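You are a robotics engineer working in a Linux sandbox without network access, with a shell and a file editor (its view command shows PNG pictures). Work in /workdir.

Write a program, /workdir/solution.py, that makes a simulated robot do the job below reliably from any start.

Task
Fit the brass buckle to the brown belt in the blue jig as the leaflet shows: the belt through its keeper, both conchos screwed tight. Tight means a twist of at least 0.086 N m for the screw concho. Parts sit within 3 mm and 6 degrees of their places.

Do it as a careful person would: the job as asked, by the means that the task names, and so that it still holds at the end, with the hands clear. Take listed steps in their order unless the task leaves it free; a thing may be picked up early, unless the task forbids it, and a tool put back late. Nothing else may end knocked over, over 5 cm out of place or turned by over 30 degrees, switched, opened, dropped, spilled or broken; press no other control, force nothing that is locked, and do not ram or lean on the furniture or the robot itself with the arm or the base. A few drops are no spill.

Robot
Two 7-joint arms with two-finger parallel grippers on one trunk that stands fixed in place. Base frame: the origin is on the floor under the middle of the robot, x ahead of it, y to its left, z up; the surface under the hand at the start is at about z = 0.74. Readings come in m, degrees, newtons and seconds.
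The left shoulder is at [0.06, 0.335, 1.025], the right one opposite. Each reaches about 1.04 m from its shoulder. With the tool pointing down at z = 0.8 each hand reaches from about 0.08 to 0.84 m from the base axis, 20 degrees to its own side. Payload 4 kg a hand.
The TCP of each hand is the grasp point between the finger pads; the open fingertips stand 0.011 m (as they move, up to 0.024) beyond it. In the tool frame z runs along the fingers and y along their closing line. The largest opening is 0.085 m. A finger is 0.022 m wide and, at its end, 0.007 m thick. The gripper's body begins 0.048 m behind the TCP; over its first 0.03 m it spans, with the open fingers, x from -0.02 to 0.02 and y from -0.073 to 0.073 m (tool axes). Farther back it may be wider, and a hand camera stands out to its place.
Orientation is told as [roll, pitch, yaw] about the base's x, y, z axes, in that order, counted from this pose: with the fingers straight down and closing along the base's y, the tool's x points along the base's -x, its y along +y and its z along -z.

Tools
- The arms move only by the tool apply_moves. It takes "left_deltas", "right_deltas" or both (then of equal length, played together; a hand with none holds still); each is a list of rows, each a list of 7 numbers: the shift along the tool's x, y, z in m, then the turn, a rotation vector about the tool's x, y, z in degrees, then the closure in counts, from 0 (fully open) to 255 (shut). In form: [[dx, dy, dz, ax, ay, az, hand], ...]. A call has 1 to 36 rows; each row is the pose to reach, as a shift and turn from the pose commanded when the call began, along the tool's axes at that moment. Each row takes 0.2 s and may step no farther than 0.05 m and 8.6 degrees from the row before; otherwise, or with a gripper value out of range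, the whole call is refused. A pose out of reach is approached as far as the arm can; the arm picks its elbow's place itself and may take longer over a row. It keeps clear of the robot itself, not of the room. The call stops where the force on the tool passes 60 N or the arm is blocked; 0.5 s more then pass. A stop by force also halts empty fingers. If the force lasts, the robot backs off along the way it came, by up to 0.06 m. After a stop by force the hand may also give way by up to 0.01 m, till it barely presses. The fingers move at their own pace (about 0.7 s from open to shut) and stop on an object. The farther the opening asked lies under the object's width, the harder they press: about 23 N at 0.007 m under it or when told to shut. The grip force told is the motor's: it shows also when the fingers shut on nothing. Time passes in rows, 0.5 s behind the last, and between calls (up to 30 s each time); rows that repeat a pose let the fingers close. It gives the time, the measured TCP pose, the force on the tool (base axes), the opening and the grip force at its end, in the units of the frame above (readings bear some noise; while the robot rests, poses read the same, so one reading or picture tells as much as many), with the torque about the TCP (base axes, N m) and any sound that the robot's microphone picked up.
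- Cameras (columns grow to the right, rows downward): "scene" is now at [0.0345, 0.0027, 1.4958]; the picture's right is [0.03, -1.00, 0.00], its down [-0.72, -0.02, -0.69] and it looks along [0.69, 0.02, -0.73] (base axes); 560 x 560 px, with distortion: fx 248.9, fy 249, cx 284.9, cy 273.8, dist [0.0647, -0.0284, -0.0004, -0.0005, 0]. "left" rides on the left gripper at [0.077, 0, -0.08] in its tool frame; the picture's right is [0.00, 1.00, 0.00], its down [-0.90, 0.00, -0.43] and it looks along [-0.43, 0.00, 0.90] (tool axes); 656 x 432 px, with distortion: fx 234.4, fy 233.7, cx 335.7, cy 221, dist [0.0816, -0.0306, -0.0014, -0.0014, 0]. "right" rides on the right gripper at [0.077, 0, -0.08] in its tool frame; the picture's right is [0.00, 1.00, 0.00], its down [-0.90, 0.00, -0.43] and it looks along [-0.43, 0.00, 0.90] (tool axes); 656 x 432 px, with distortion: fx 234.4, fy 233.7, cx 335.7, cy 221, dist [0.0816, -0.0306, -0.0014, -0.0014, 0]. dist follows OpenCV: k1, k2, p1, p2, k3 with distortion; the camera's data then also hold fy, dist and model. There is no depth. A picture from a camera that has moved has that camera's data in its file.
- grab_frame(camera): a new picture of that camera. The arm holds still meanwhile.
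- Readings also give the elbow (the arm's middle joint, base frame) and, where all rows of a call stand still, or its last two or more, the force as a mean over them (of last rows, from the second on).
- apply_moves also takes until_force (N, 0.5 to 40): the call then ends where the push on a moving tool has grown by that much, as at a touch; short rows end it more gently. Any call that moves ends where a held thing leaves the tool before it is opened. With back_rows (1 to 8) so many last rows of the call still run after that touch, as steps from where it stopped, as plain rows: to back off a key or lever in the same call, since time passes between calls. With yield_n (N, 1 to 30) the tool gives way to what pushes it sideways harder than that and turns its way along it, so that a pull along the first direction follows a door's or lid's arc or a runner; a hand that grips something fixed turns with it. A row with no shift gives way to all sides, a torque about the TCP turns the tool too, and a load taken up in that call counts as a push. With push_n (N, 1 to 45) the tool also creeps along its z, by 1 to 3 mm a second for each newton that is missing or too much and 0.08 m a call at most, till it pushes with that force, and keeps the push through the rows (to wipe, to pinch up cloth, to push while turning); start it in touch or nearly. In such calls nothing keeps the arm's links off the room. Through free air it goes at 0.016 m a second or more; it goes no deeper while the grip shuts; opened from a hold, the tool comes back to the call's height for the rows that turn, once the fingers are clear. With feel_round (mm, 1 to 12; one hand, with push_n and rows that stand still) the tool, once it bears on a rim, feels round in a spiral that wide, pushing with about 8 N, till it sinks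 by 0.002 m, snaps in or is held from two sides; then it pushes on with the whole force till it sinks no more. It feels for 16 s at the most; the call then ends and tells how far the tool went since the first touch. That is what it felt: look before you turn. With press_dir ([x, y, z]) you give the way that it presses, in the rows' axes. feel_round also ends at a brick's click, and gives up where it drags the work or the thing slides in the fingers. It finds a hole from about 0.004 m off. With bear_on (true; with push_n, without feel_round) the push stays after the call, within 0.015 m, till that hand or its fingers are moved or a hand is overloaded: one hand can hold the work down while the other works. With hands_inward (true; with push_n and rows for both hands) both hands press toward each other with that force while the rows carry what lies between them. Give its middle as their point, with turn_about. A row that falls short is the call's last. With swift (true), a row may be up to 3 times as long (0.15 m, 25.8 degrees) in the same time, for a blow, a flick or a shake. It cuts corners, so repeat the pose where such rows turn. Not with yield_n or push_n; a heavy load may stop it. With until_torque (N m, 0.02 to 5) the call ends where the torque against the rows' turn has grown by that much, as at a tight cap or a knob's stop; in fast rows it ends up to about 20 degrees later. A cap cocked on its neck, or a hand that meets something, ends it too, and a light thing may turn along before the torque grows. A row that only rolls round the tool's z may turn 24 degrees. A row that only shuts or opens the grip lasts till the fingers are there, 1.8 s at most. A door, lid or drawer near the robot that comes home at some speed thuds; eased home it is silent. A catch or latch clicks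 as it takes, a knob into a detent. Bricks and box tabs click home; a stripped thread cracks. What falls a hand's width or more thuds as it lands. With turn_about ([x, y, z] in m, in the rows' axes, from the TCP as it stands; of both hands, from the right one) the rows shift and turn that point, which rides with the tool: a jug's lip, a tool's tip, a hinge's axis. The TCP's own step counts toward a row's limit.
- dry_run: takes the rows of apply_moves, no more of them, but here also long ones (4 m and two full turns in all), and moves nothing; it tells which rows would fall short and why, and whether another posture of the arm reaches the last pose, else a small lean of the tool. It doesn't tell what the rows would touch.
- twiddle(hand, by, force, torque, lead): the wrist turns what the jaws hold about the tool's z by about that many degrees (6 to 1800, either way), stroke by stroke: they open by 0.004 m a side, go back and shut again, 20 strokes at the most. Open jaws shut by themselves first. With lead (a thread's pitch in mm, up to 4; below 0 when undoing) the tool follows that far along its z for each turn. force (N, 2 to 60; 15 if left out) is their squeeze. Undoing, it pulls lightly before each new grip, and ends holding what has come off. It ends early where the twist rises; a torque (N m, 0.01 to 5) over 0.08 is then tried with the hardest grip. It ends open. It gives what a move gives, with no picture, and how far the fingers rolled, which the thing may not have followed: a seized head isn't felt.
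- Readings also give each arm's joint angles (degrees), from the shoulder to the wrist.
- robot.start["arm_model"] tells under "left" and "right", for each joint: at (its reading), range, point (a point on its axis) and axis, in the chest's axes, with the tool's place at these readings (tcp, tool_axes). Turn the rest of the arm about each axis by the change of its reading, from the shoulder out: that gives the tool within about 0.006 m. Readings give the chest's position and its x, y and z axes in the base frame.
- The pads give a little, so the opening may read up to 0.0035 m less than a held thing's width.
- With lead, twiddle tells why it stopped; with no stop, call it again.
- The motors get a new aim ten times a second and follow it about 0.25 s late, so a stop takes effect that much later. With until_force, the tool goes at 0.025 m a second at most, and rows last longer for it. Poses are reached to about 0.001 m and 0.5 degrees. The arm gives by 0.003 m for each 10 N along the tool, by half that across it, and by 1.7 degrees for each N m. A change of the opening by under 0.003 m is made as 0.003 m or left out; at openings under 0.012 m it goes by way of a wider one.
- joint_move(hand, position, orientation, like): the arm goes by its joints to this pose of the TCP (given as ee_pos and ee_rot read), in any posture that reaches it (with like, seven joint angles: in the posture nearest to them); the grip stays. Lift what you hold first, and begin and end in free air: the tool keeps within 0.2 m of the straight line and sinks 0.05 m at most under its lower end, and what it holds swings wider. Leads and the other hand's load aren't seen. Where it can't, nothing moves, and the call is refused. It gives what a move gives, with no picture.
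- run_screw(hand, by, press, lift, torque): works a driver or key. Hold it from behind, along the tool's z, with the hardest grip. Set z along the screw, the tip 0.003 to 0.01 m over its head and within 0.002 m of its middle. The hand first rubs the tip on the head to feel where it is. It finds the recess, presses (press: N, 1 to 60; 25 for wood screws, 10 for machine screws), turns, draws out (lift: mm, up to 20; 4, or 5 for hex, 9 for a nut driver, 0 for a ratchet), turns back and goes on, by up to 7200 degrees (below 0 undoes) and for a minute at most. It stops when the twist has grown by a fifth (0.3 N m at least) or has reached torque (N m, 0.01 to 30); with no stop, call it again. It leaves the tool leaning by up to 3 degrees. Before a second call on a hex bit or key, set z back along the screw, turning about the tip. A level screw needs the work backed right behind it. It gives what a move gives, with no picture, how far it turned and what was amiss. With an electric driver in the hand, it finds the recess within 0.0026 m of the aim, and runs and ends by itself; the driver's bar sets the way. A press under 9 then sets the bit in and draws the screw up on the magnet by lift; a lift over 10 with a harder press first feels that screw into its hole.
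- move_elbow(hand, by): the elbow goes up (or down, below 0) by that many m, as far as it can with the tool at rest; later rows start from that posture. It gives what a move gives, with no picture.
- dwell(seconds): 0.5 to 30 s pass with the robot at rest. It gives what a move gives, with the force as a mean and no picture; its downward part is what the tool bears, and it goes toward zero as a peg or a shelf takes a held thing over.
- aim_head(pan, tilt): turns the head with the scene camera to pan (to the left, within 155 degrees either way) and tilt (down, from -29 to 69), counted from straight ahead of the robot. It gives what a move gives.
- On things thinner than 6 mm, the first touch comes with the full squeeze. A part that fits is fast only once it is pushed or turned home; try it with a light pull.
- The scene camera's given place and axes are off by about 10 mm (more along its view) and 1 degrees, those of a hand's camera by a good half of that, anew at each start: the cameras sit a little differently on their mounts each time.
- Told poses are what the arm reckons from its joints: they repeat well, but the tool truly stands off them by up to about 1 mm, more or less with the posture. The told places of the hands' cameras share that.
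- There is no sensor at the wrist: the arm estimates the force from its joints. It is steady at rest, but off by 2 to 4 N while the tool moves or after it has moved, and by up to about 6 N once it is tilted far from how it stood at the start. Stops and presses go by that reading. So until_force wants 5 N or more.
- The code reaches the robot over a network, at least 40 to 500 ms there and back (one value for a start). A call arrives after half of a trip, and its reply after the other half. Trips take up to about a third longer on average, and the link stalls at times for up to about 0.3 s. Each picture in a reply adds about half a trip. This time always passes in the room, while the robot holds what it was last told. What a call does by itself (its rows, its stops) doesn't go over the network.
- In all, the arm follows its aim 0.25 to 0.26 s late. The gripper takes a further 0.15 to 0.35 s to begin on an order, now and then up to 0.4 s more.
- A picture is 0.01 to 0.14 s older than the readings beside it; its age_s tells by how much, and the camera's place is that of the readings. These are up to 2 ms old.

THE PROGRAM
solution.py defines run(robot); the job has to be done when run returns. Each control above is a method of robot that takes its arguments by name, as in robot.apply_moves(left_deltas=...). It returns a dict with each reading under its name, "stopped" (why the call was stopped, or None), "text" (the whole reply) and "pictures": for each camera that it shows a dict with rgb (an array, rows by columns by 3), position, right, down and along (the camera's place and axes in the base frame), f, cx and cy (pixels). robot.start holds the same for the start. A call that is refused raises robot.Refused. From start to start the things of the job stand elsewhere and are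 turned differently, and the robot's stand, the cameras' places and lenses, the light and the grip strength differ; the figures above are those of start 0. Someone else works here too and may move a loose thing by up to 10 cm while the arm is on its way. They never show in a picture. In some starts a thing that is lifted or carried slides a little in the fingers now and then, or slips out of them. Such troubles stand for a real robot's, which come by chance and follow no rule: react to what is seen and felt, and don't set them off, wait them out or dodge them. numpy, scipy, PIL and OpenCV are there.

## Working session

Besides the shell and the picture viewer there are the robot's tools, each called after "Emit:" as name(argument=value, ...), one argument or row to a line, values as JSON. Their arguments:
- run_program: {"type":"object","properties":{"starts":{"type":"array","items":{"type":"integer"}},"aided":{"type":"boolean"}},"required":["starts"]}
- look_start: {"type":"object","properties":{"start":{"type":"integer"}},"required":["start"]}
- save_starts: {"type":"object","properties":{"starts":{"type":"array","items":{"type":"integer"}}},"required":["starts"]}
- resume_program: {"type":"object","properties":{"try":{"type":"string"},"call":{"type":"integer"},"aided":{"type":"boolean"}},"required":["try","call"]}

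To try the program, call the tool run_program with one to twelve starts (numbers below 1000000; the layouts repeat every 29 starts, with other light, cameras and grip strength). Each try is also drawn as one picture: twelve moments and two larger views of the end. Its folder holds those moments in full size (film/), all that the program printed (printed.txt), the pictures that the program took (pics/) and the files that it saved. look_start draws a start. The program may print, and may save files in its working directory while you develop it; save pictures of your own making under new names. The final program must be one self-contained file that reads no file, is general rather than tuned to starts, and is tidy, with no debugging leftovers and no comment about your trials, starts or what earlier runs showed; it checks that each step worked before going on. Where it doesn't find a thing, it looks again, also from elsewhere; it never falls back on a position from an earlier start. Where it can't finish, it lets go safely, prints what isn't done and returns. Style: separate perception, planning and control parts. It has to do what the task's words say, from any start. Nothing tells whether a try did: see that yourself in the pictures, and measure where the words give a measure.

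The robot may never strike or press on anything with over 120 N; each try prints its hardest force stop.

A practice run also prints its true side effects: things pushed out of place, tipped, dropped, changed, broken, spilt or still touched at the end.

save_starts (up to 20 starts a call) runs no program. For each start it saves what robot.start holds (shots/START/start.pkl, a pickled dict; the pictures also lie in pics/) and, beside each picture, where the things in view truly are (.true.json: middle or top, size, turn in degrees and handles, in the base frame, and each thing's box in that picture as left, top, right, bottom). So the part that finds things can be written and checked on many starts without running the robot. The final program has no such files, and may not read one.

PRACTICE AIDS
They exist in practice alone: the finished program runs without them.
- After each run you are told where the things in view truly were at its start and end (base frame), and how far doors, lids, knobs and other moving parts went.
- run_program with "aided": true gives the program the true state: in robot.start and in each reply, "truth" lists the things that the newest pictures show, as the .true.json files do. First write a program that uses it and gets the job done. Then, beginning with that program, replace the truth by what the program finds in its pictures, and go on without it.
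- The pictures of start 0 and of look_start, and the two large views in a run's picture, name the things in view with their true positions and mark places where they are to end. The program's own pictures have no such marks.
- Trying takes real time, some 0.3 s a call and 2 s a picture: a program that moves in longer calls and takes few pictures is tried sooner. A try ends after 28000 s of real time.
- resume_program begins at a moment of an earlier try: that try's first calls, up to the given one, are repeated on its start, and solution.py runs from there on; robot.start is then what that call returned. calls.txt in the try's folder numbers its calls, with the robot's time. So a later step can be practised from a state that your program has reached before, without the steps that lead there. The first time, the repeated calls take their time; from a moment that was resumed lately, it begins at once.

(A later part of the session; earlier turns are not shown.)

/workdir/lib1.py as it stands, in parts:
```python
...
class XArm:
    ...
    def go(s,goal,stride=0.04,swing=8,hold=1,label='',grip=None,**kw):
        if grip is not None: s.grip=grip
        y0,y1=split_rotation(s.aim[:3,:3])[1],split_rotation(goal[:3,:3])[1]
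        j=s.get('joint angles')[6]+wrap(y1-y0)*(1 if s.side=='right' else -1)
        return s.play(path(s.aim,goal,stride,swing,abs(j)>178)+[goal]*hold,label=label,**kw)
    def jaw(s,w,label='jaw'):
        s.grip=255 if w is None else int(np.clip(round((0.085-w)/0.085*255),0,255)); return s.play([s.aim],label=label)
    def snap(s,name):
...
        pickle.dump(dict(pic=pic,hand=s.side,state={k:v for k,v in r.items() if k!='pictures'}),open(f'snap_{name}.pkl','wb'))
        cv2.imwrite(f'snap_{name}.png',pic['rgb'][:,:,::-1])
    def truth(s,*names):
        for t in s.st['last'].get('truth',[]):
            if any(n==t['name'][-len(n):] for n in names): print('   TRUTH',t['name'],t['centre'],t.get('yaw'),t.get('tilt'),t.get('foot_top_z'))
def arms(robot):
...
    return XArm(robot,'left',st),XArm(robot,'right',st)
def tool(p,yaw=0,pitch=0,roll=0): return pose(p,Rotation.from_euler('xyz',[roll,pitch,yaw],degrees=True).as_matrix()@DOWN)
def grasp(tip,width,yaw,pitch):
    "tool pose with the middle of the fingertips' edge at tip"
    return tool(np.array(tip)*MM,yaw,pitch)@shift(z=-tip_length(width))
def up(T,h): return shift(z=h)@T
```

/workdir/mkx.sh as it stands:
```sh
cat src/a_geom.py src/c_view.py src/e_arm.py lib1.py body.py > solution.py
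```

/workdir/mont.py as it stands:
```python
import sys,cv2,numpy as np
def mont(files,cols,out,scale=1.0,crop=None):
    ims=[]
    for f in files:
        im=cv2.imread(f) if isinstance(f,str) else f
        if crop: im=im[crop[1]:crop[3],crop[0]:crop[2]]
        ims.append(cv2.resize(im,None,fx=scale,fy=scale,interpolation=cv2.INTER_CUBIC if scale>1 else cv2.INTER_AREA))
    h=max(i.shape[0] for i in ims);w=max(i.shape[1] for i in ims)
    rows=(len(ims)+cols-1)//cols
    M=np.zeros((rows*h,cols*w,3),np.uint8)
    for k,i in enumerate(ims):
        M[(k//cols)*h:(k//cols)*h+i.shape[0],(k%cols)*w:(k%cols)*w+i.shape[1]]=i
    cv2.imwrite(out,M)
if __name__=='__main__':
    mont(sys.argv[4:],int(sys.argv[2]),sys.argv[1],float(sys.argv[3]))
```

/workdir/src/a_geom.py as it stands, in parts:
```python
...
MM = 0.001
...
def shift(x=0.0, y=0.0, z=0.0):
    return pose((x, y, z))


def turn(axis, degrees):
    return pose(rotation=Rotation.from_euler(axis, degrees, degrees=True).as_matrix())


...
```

Emit:
run_program(
  starts=[0],
  aided=true,
)

```text
start 0: the program ran to its end; ended at 64 s after 49 calls; force stops 0; side effects: none; picture: runs/007_start0/film.png
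truly, at the start (base frame, m): brass buckle middle [0.561, 0.2, 0.744], turned -167.0 degrees; belt keeper middle [0.662, 0.275, 0.747], turned 11.0 degrees; drilled belt strap middle [0.511, -0.033, 0.773], turned -110.0 degrees; screw concho middle [0.705, -0.214, 0.758], turned -90.0 degrees; screw concho middle [0.705, -0.266, 0.758], turned -90.0 degrees; brass buckle prong middle [0.604, 0.21, 0.751], turned to -0.0 degrees (shut 0.0, open 75.0)
truly, at the end (base frame, m): brass buckle middle [0.705, 0.051, 0.764], turned -90.0 degrees; belt keeper middle [0.705, -0.038, 0.769], turned 90.0 degrees; drilled belt strap middle [0.511, -0.033, 0.773], turned -110.0 degrees; screw concho middle [0.705, -0.214, 0.758], turned -90.0 degrees; screw concho middle [0.705, -0.266, 0.758], turned -90.0 degrees; brass buckle prong middle [0.705, 0.096, 0.771], turned to -0.0 degrees (shut 0.0, open 75.0); buckle leaflet middle [0.982, -0.102, 0.873], turned -79.0 degrees
truly, parts that move: brass buckle prong turns from 0 (shut) to 75 (open) degrees: -0 at the start, -0 to -0 on the way, -0 at the end
0.2, 0.795] -167.0 0 [0.79, 0.799]
35 l  [705.2, 87.7, 813.7] [-0.2, 12.2, 89.9] err [0.2, -0.8, 0.0] F [-0.8, 0.3, -0.7] T [0.3, -0.07, -0.07] o 0.046 23.0
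   TRUTH brass buckle [0.704, 0.051, 0.794] -90.0 0 [0.79, 0.799]
37 l  [705.5, 88.9, 791.5] [-0.1, 12.2, 89.9] err [0.5, 0.4, -0.2] F [-0.6, 0.7, -2.0] T [0.01, -0.15, -0.07] o 0.046 22.6
   TRUTH brass buckle [0.704, 0.052, 0.772] -90.0 0 [0.767, 0.776]
40 l down [705.7, 88.6, 784.3] [-0.1, 12.2, 89.9] err [0.7, 0.1, 6.6] F [0.2, 0.4, 0.5] T [0.11, -0.04, -0.18] o 0.046 22.3 stopped in row 13 (left hand): force
   TRUTH brass buckle [0.705, 0.051, 0.765] -90.0 0 [0.76, 0.769]
42 l jaw [705.6, 88.7, 784.3] [-0.1, 12.2, 89.9] err [0.6, 0.2, -0.0] F [-0.1, 0.6, 0.3] T [0.04, -0.03, -0.16] o 0.0564 0.1
44 l  [705.3, 88.7, 823.7] [-0.2, 12.3, 89.9] err [0.3, 0.2, 0.0] F [-0.5, -0.9, 0.7] T [0.27, -0.04, -0.13] o 0.0564 0.0
   TRUTH brass buckle [0.705, 0.051, 0.764] -90.0 0 [0.76, 0.769]
47 l  [664.4, 275.4, 831.3] [0.2, 12.1, 10.9] err [0.7, 0.1, -0.6] F [-0.5, -0.7, 1.1] T [0.17, -0.1, -0.12] o 0.0564 0.0
49 l  [663.8, 275.4, 771.3] [0.2, 12.1, 10.9] err [0.1, 0.1, -0.6] F [0.5, -0.6, 0.3] T [0.25, 0.16, -0.26] o 0.0564 0.1
50 l jaw [663.8, 275.4, 771.7] [0.2, 12.1, 10.9] err [0.1, 0.1, -0.2] F [0.4, -0.6, 0.4] T [0.24, 0.14, -0.25] o 0.0384 23.3
52 l  [663.6, 275.1, 821.8] [0.2, 12.0, 10.9] err [-0.1, -0.2, -0.1] F [-0.6, -0.1, -0.7] T [0.04, 0.03, -0.09] o 0.0384 22.6
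   TRUTH belt keeper [0.662, 0.275, 0.797] 11.0 0 [0.79, 0.805]
56 l  [705.7, -37.2, 821.7] [-0.1, 12.1, 89.8] err [0.7, -0.5, 0.8] F [1.0, 1.4, 0.3] T [0.06, 0.07, -0.11] o 0.0384 23.0
   TRUTH belt keeper [0.705, -0.039, 0.797] 90.0 0 [0.79, 0.805]
58 l  [705.4, -36.7, 799.9] [0.0, 12.0, 89.7] err [0.4, 0.0, 0.0] F [-0.7, 0.8, -0.7] T [0.07, -0.17, -0.25] o 0.0384 22.6
   TRUTH belt keeper [0.705, -0.038, 0.775] 90.0 0 [0.768, 0.783]
61 l down [705.7, -36.8, 793.2] [0.0, 12.0, 89.7] err [0.7, -0.1, 8.3] F [-0.2, 1.7, 1.4] T [-0.01, -0.03, -0.05] o 0.0384 22.7 stopped in row 12 (left hand): force
   TRUTH belt keeper [0.705, -0.038, 0.769] 90.0 0 [0.761, 0.776]
62 l jaw [705.7, -36.8, 793.1] [0.0, 12.0, 89.7] err [0.7, -0.1, -0.1] F [-0.1, 1.6, 0.7] T [-0.01, -0.05, -0.06] o 0.0488 0.1
64 l  [705.4, -37.0, 830.7] [0.0, 12.0, 89.7] err [0.4, -0.3, -0.2] F [0.4, -0.5, 0.1] T [0.13, -0.02, -0.18] o 0.0488 0.1
   TRUTH brass buckle [0.705, 0.051, 0.764] -90.0 0 [0.76, 0.769]
   TRUTH belt keeper [0.705, -0.038, 0.769] 90.0 0 [0.761, 0.776]
```

```bash
cd /workdir; cat runs/007_start0/printed.txt | cut -c1-200 | grep -E "touch|jaw" | head;  python3 mont.py v/m.png 3 0.9 runs/007_start0/snap_{b1,b4,b6,k1,k4,k6}.png
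```

```text
6 l jaw [600.0, 359.8, 800.5] [0.1, 0.0, 60.0] err [0.0, -0.2, 0.5] F [0.1, 1.4, 0.0] T [-0.04, 0.18, -0.15] o 0.0852 0.0
10 l touch 0.0110 [600.5, 359.7, 750.8] [0.0, 0.0, 60.0] err [0.5, -0.3, 7.8] F [0.0, 0.1, 0.9] T [0.2, 0.11, 0.14] o 0.0852 0.0 stopped in row 10 (left hand): force
12 l jaw [600.6, 360.1, 789.8] [0.0, 0.0, 60.0] err [0.6, 0.1, -0.2] F [0.8, -0.5, -0.2] T [0.11, 0.11, -0.09] o 0.0464 0.1
16 l touch 0.0219 [600.2, 360.0, 761.6] [0.0, 0.0, 60.0] err [0.2, 0.0, 7.7] F [1.3, -0.1, -0.7] T [0.11, 0.17, -0.13] o 0.0464 0.1 stopped in row 10 (left hand): force
18 l jaw [599.8, 359.9, 789.7] [0.0, 0.0, 60.0] err [-0.2, -0.1, -0.3] F [1.3, -0.6, 0.6] T [0.02, 0.33, -0.27] o 0.0224 0.0
22 l touch 0.0243 [600.3, 360.1, 764.1] [0.1, 0.0, 60.0] err [0.3, 0.1, 7.8] F [0.9, 0.4, 1.5] T [0.1, 0.26, -0.08] o 0.0224 0.0 stopped in row 9 (left hand): force
30 l jaw [597.6, 208.1, 764.2] [-0.2, 12.2, 12.8] err [0.0, -0.3, -0.5] F [-0.4, -0.6, 2.1] T [0.01, -0.06, -0.19] o 0.046 22.3
42 l jaw [705.6, 88.7, 784.3] [-0.1, 12.2, 89.9] err [0.6, 0.2, -0.0] F [-0.1, 0.6, 0.3] T [0.04, -0.03, -0.16] o 0.0564 0.1
50 l jaw [663.8, 275.4, 771.7] [0.2, 12.1, 10.9] err [0.1, 0.1, -0.2] F [0.4, -0.6, 0.4] T [0.24, 0.14, -0.25] o 0.0384 23.3
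62 l jaw [705.7, -36.8, 793.1] [0.0, 12.0, 89.7] err [0.7, -0.1, -0.1] F [-0.1, 1.6, 0.7] T [-0.01, -0.05, -0.06] o 0.0488 0.1
```

View /workdir/v/m.png

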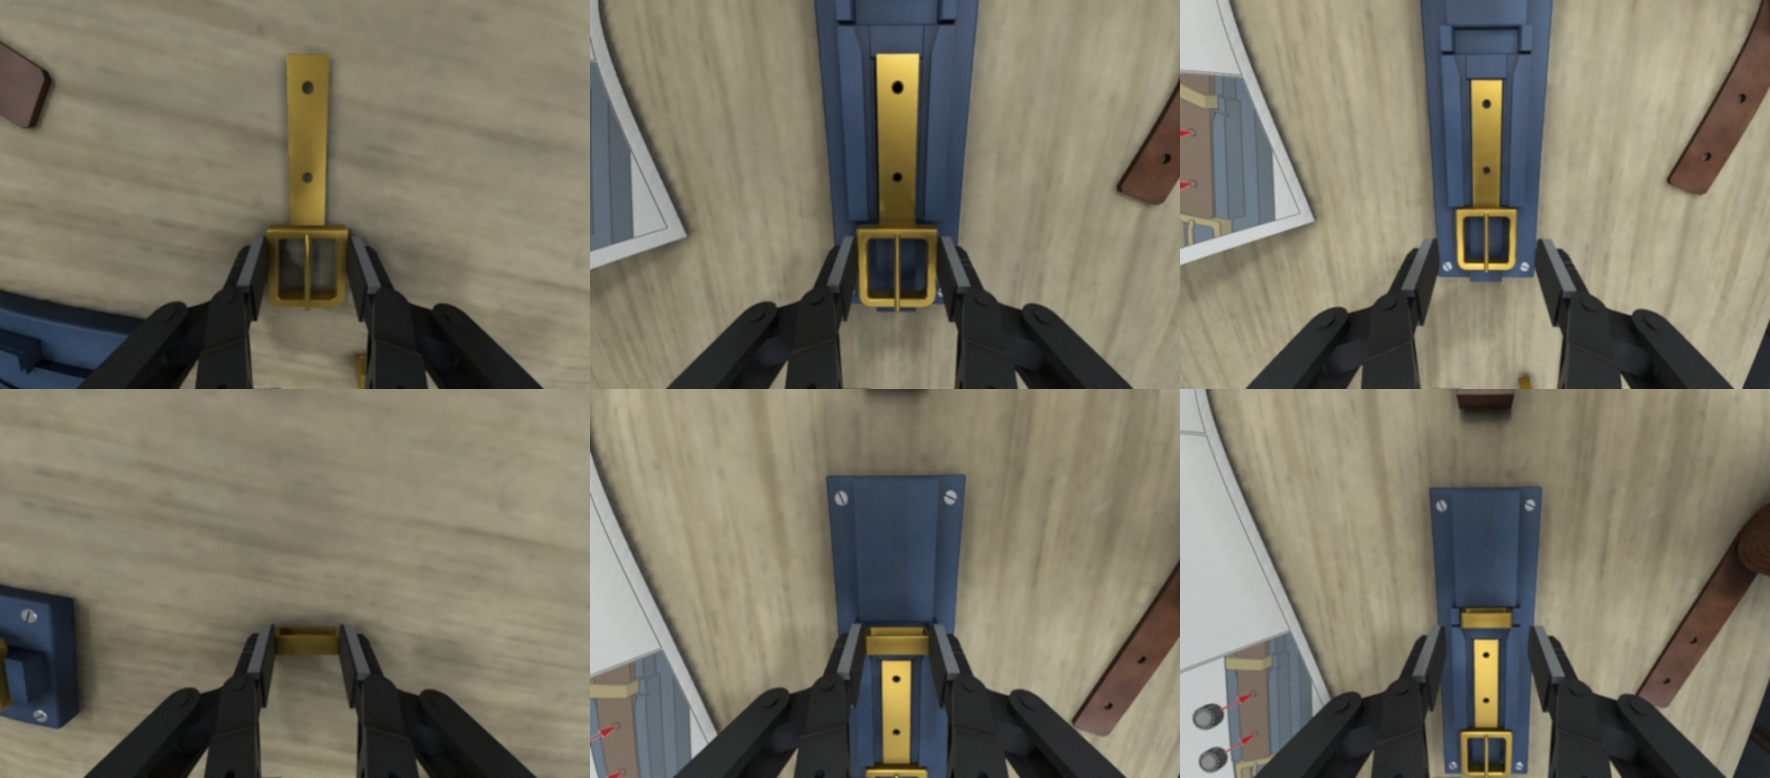

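```bash
cd /workdir; cat > body.py <<'E'
def run(robot):
    L,R=arms(robot)
    J=shift(0.7045,0.0005,0.74)@turn('z',-90)
    L.go(tool([0.63,0.06,0.87],60,-20))
    S=shift(0.5102,-0.0328,0.74)@turn('z',-110.3)
    G=grasp([60,0,24],0.032,0,35)
    R.go(up(S@G,0.1),grip=70); R.snap('s0')
    R.go(S@G,stride=0.015); R.jaw(None); R.snap('s1')
    R.go(up(S@G,0.05),stride=0.01); R.snap('s2'); R.truth('strap')
    def at(x,z,pitch): return J@shift(x*MM,0,z*MM)@turn('y',-pitch)@shift(0.0995,0,0)@G
    R.go(at(55,50,4)); R.snap('s3')
    R.go(at(52,25.5,4),stride=0.01); R.snap('s4'); L.snap('s4l'); R.truth('strap')
    R.go(at(25,25.5,2),stride=0.003,until_force=6); R.snap('s5'); L.snap('s5l'); R.truth('strap','keeper')
    R.go(at(0,25.5,0.5),stride=0.003,until_force=6); R.truth('strap','keeper')
    R.go(at(-60,25,0.2),stride=0.004,until_force=6); R.snap('s6'); R.truth('strap','keeper')
    R.go(at(-76,24.5,0),stride=0.001,until_force=6); R.snap('s7'); L.snap('s7l');R.truth('strap','keeper','buckle')
    R.jaw(0.06); R.go(up(R.aim,0.08),stride=0.015); R.snap('s8'); L.snap('s8l'); R.truth('strap','keeper','buckle')
    L.go(tool([0.63,0.14,0.86],60,-20))
    C=shift(0.7045,-0.2135,0.74)
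    G=grasp([4,0,22.5],0.022,0,20)
    Z=turn('z',-165)
    R.go(up(C@Z@G,0.09),grip=140); R.go(up(C@Z@G,0.03)); R.snap('c0')
    R.go(C@Z@G,stride=0.01); R.jaw(None); R.snap('c1')
    R.go(up(C@Z@G,0.02),stride=0.004); R.snap('c2'); R.truth('concho')
    R.go(up(C@Z@G,0.09)); 
    H=shift(0.7045,0.0415,0.74)@turn('z',-115)@G
    R.go(up(H,0.09)); R.go(up(H,0.03),stride=0.015); R.snap('c3'); R.truth('concho'); L.snap('c3l')
    R.go(up(H,0.021),stride=0.004); R.snap('c4'); R.truth('concho'); L.snap('c4l')
    R.go(up(H,0.005),stride=0.001,until_force=5); R.snap('c5'); R.truth('concho','strap','buckle'); L.snap('c5l')
E
sh mkx.sh
```

```text
(no output)
```

Emit:
resume_program(
  try="runs/007_start0",
  call=49,
  aided=true,
)

```text
start 0: the program ran to its end; ended at 122 s after 46 calls; force stops 0; side effects: bk belt is still touched; picture: runs/008_start0/film.png
truly, at the start (base frame, m): brass buckle middle [0.561, 0.2, 0.744], turned -167.0 degrees; belt keeper middle [0.662, 0.275, 0.747], turned 11.0 degrees; drilled belt strap middle [0.511, -0.033, 0.773], turned -110.0 degrees; screw concho middle [0.705, -0.214, 0.758], turned -90.0 degrees; screw concho middle [0.705, -0.266, 0.758], turned -90.0 degrees; brass buckle prong middle [0.604, 0.21, 0.751], turned to -0.0 degrees (shut 0.0, open 75.0)
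truly, at the end (base frame, m): brass buckle middle [0.705, 0.052, 0.764], turned -90.0 degrees; belt keeper middle [0.705, -0.038, 0.769], turned 91.0 degrees; drilled belt strap middle [0.706, -0.029, 0.797], turned -90.0 degrees; screw concho middle [0.706, -0.214, 0.758], turned -90.0 degrees; screw concho middle [0.705, -0.266, 0.758], turned -90.0 degrees; brass buckle prong middle [0.705, 0.097, 0.771], turned to -0.0 degrees (shut 0.0, open 75.0); buckle leaflet middle [0.982, -0.102, 0.873], turned -79.0 degrees; drive punch middle [0.77, 0.423, 0.782], turned -90.0 degrees; thumb nut middle [0.605, 0.475, 0.747], turned -90.0 degrees; drive punch middle [0.77, 0.459, 0.782], turned -90.0 degrees; drive punch middle [0.77, 0.495, 0.782], turned -90.0 degrees; stop pin middle [0.68, 0.545, 0.761], turned -90.0 degrees; drive punch middle [0.77, 0.531, 0.782], turned -90.0 degrees; thumb nut middle [0.605, 0.55, 0.747], turned -90.0 degrees
truly, parts that move: brass buckle prong turns from 0 (shut) to 75 (open) degrees: -0 at the start, -0 to -0 on the way, -0 at the end
TH drilled belt strap [0.706, -0.029, 0.798] -90.0 0 [0.764, 0.831]
96 r jaw [705.1, -102.3, 808.3] [-0.2, 34.7, -90.0] err [0.6, 0.1, 0.0] F [1.9, 0.4, 1.2] T [-0.08, 0.14, 0.07] o 0.0595 0.1
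98 r  [706.1, -102.1, 888.5] [-0.1, 34.6, -90.0] err [1.6, 0.3, 0.2] F [1.8, 0.4, 0.8] T [-0.11, 0.15, -0.11] o 0.0595 0.1
   TRUTH brass buckle [0.705, 0.052, 0.764] -90.0 0 [0.76, 0.769]
   TRUTH belt keeper [0.705, -0.038, 0.769] 91.0 0 [0.761, 0.776]
   TRUTH drilled belt strap [0.706, -0.029, 0.797] -90.0 0 [0.764, 0.83]
100 l  [629.2, 139.8, 860.8] [-0.3, -19.9, 60.4] err [-0.8, -0.2, 0.8] F [0.1, 0.3, -0.6] T [-0.12, -0.03, -0.11] o 0.0488 0.0
104 r  [693.0, -216.1, 875.7] [0.1, 19.8, -164.8] err [0.4, 0.6, 0.3] F [-0.4, 0.8, 0.7] T [-0.05, -0.02, -0.08] o 0.0387 0.0
105 r  [693.4, -216.6, 816.4] [0.1, 19.8, -164.7] err [0.8, 0.1, 1.0] F [-0.1, 0.8, 1.1] T [-0.02, -0.17, -0.22] o 0.0387 0.0
107 r  [693.2, -217.0, 786.0] [0.1, 19.8, -164.7] err [0.6, -0.3, 0.6] F [0.3, 1.8, 1.3] T [-0.2, 0.0, -0.25] o 0.0387 0.0
108 r jaw [693.6, -216.7, 788.8] [0.1, 20.0, -164.7] err [1.0, -0.0, 3.4] F [-0.4, 0.4, 5.0] T [-0.06, 0.0, -0.29] o 0.0 13.5
110 r  [693.4, -217.0, 796.0] [0.1, 19.9, -164.7] err [0.8, -0.3, -9.4] F [0.8, 0.8, 0.1] T [-0.07, 0.06, -0.29] o 0.0 19.2 stopped in row 3 (right hand): the held thing left the tool; the commanded pose is now the measured one
   TRUTH screw concho [0.706, -0.214, 0.758] -90.0 0 [0.749, 0.767]
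   TRUTH screw concho [0.705, -0.266, 0.758] -90.0 0 [0.749, 0.767]
111 r  [693.0, -216.6, 875.4] [0.1, 19.8, -164.7] err [0.4, 0.1, 0.0] F [0.7, 1.0, 1.4] T [-0.11, 0.12, -0.18] o 0.0 18.5
114 r  [698.8, 30.4, 874.6] [0.1, 19.8, -114.8] err [-0.5, 0.1, -0.8] F [1.5, 0.7, 1.0] T [-0.1, 0.1, -0.11] o 0.0 18.8
115 r  [699.1, 30.4, 814.9] [0.1, 19.8, -114.9] err [-0.2, 0.1, -0.5] F [1.7, 0.0, 1.5] T [0.0, 0.21, 0.01] o 0.0 18.9
   TRUTH screw concho [0.705, -0.266, 0.758] -90.0 0 [0.749, 0.767]
117 r  [699.1, 29.9, 805.6] [0.1, 19.8, -114.9] err [-0.2, -0.4, -0.8] F [1.5, 1.2, 0.5] T [-0.13, 0.19, -0.08] o 0.0 18.2
   TRUTH screw concho [0.705, -0.266, 0.758] -90.0 0 [0.749, 0.767]
122 r  [698.8, 30.1, 793.2] [0.1, 19.8, -114.9] err [-0.5, -0.2, 2.8] F [1.4, 0.9, 2.2] T [-0.15, 0.18, -0.01] o 0.0 13.1 stopped in row 18 (right hand): force
   TRUTH brass buckle [0.705, 0.052, 0.764] -90.0 0 [0.76, 0.769]
   TRUTH drilled belt strap [0.706, -0.029, 0.797] -90.0 0 [0.764, 0.83]
   TRUTH screw concho [0.705, -0.266, 0.758] -90.0 0 [0.749, 0.767]
```

```bash
cd /workdir && ls && ls src runs && cat lib1.py && cat body.py && cat mkx.sh
```

```text
body.py
cal0.py
cam.py
fitjig.py
fitparts.py
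jig.pkl
lay.py
lib0.py
lib1.py
m0.npy
mkx.sh
mont.py
off.py
pics
runs
shots
solution.py
src
start0
t.py
up.py
v
runs:
002_start1
003_start0
004_start0
005_start1
006_start0
007_start0
008_start0

src:
a_geom.py
c_view.py
e_arm.py
import pickle
class XArm:
    def __init__(s,robot,side,st):
        s.r=robot;s.side=side;s.st=st; s.aim=s.pose; s.grip=int(np.clip(round((0.085-s.opening)/0.085*255),0,255))
        if s.get('gripper_force')>3: s.grip=255
    def get(s,k): return s.st['last'][s.side+'_'+k]
    @property
    def pose(s): return pose(s.get('ee_pos'),Rotation.from_euler('xyz',s.get('ee_rot'),degrees=True).as_matrix()@DOWN)
    @property
    def opening(s): return s.get('opening')
    def rows(s,poses,grips=None):
        out=[]
        for k,p in enumerate(poses):
            t=to_twist(inverse(s.aim)@p); out.append([*t[:3],*np.degrees(t[3:]),s.grip if grips is None else grips[k]])
        return out
    def play(s,poses,grips=None,label='',**kw):
        for i in range(0,len(poses),36):
            ch=poses[i:i+36]; old=s.aim
            r=s.st['last']=s.r.apply_moves(**{s.side+'_deltas':s.rows(ch,None if grips is None else grips[i:i+36])},**kw)
            s.aim=ch[-1]
            if r['stopped']:
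                line=[old]+list(ch); best=None
                for a,b in zip(line,line[1:]):
                    d=b[:3,3]-a[:3,3]; t=np.clip((s.pose[:3,3]-a[:3,3])@d/(d@d+1e-12),0,1)
                    c=a@from_twist(t*to_twist(inverse(a)@b)); e=to_twist(inverse(c)@s.pose); e=np.linalg.norm(e[:3])+0.05*np.linalg.norm(e[3:])
                    if best is None or e<best[0]: best=(e,c)
                s.aim=best[1]; break
            if 'push_n' in kw or 'yield_n' in kw: s.aim=s.pose
        if grips is not None: s.grip=grips[-1]
        s.say(label,poses[-1]); return r
    def say(s,label,goal=None):
        r=s.st['last']; goal=s.aim if goal is None else goal
        extra=[l for l in r['text'].split('\n') if not l.startswith(('left_','right_','chest','head','clock','left joints','right joints'))]; extra=[e.replace('the force on the tool changed by as much as was asked; the commanded pose now lies on the row\'s line, as far along as the tool got','force') for e in extra]
        print(f"{r['clock']:.0f} {s.side[0]} {label}",(s.pose[:3,3]*1000).round(1).tolist(),s.get('ee_rot'),'err',((s.pose[:3,3]-goal[:3,3])*1000).round(1).tolist(),'F',s.get('ft_force'),'T',s.get('ft_torque'),'o',s.opening,s.get('gripper_force'),*extra)
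    def go(s,goal,stride=0.04,swing=8,hold=1,label='',grip=None,**kw):
        if grip is not None: s.grip=grip
        y0,y1=split_rotation(s.aim[:3,:3])[1],split_rotation(goal[:3,:3])[1]
        j=s.get('joint angles')[6]+wrap(y1-y0)*(1 if s.side=='right' else -1)
        return s.play(path(s.aim,goal,stride,swing,abs(j)>178)+[goal]*hold,label=label,**kw)
    def jaw(s,w,label='jaw'):
        s.grip=255 if w is None else int(np.clip(round((0.085-w)/0.085*255),0,255)); return s.play([s.aim],label=label)
    def snap(s,name):
        r=s.r.grab_frame(camera=s.side); s.st['last']={**s.st['last'],**r}; pic=r['pictures'][s.side]
        pickle.dump(dict(pic=pic,hand=s.side,state={k:v for k,v in r.items() if k!='pictures'}),open(f'snap_{name}.pkl','wb'))
        cv2.imwrite(f'snap_{name}.png',pic['rgb'][:,:,::-1])
    def truth(s,*names):
        for t in s.st['last'].get('truth',[]):
            if any(n==t['name'][-len(n):] for n in names): print('   TRUTH',t['name'],t['centre'],t.get('yaw'),t.get('tilt'),t.get('foot_top_z'))
def arms(robot):
    st={'last':robot.start if 'left_joint angles' in robot.start else robot.dwell(seconds=0.5)}
    return XArm(robot,'left',st),XArm(robot,'right',st)
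def tool(p,yaw=0,pitch=0,roll=0): return pose(p,Rotation.from_euler('xyz',[roll,pitch,yaw],degrees=True).as_matrix()@DOWN)
def grasp(tip,width,yaw,pitch):
    "tool pose with the middle of the fingertips' edge at tip"
    return tool(np.array(tip)*MM,yaw,pitch)@shift(z=-tip_length(width))
def up(T,h): return shift(z=h)@T
def run(robot):
    L,R=arms(robot)
    J=shift(0.7045,0.0005,0.74)@turn('z',-90)
    L.go(tool([0.63,0.06,0.87],60,-20))
    S=shift(0.5102,-0.0328,0.74)@turn('z',-110.3)
    G=grasp([60,0,24],0.032,0,35)
    R.go(up(S@G,0.1),grip=70); R.snap('s0')
    R.go(S@G,stride=0.015); R.jaw(None); R.snap('s1')
    R.go(up(S@G,0.05),stride=0.01); R.snap('s2'); R.truth('strap')
    def at(x,z,pitch): return J@shift(x*MM,0,z*MM)@turn('y',-pitch)@shift(0.0995,0,0)@G
    R.go(at(55,50,4)); R.snap('s3')
    R.go(at(52,25.5,4),stride=0.01); R.snap('s4'); L.snap('s4l'); R.truth('strap')
    R.go(at(25,25.5,2),stride=0.003,until_force=6); R.snap('s5'); L.snap('s5l'); R.truth('strap','keeper')
    R.go(at(0,25.5,0.5),stride=0.003,until_force=6); R.truth('strap','keeper')
    R.go(at(-60,25,0.2),stride=0.004,until_force=6); R.snap('s6'); R.truth('strap','keeper')
    R.go(at(-76,24.5,0),stride=0.001,until_force=6); R.snap('s7'); L.snap('s7l');R.truth('strap','keeper','buckle')
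    R.jaw(0.06); R.go(up(R.aim,0.08),stride=0.015); R.snap('s8'); L.snap('s8l'); R.truth('strap','keeper','buckle')
    L.go(tool([0.63,0.14,0.86],60,-20))
    C=shift(0.7045,-0.2135,0.74)
    G=grasp([4,0,22.5],0.022,0,20)
    Z=turn('z',-165)
    R.go(up(C@Z@G,0.09),grip=140); R.go(up(C@Z@G,0.03)); R.snap('c0')
    R.go(C@Z@G,stride=0.01); R.jaw(None); R.snap('c1')
    R.go(up(C@Z@G,0.02),stride=0.004); R.snap('c2'); R.truth('concho')
    R.go(up(C@Z@G,0.09)); 
    H=shift(0.7045,0.0415,0.74)@turn('z',-115)@G
    R.go(up(H,0.09)); R.go(up(H,0.03),stride=0.015); R.snap('c3'); R.truth('concho'); L.snap('c3l')
    R.go(up(H,0.021),stride=0.004); R.snap('c4'); R.truth('concho'); L.snap('c4l')
    R.go(up(H,0.005),stride=0.001,until_force=5); R.snap('c5'); R.truth('concho','strap','buckle'); L.snap('c5l')
cat src/a_geom.py src/c_view.py src/e_arm.py lib1.py body.py > solution.py
```

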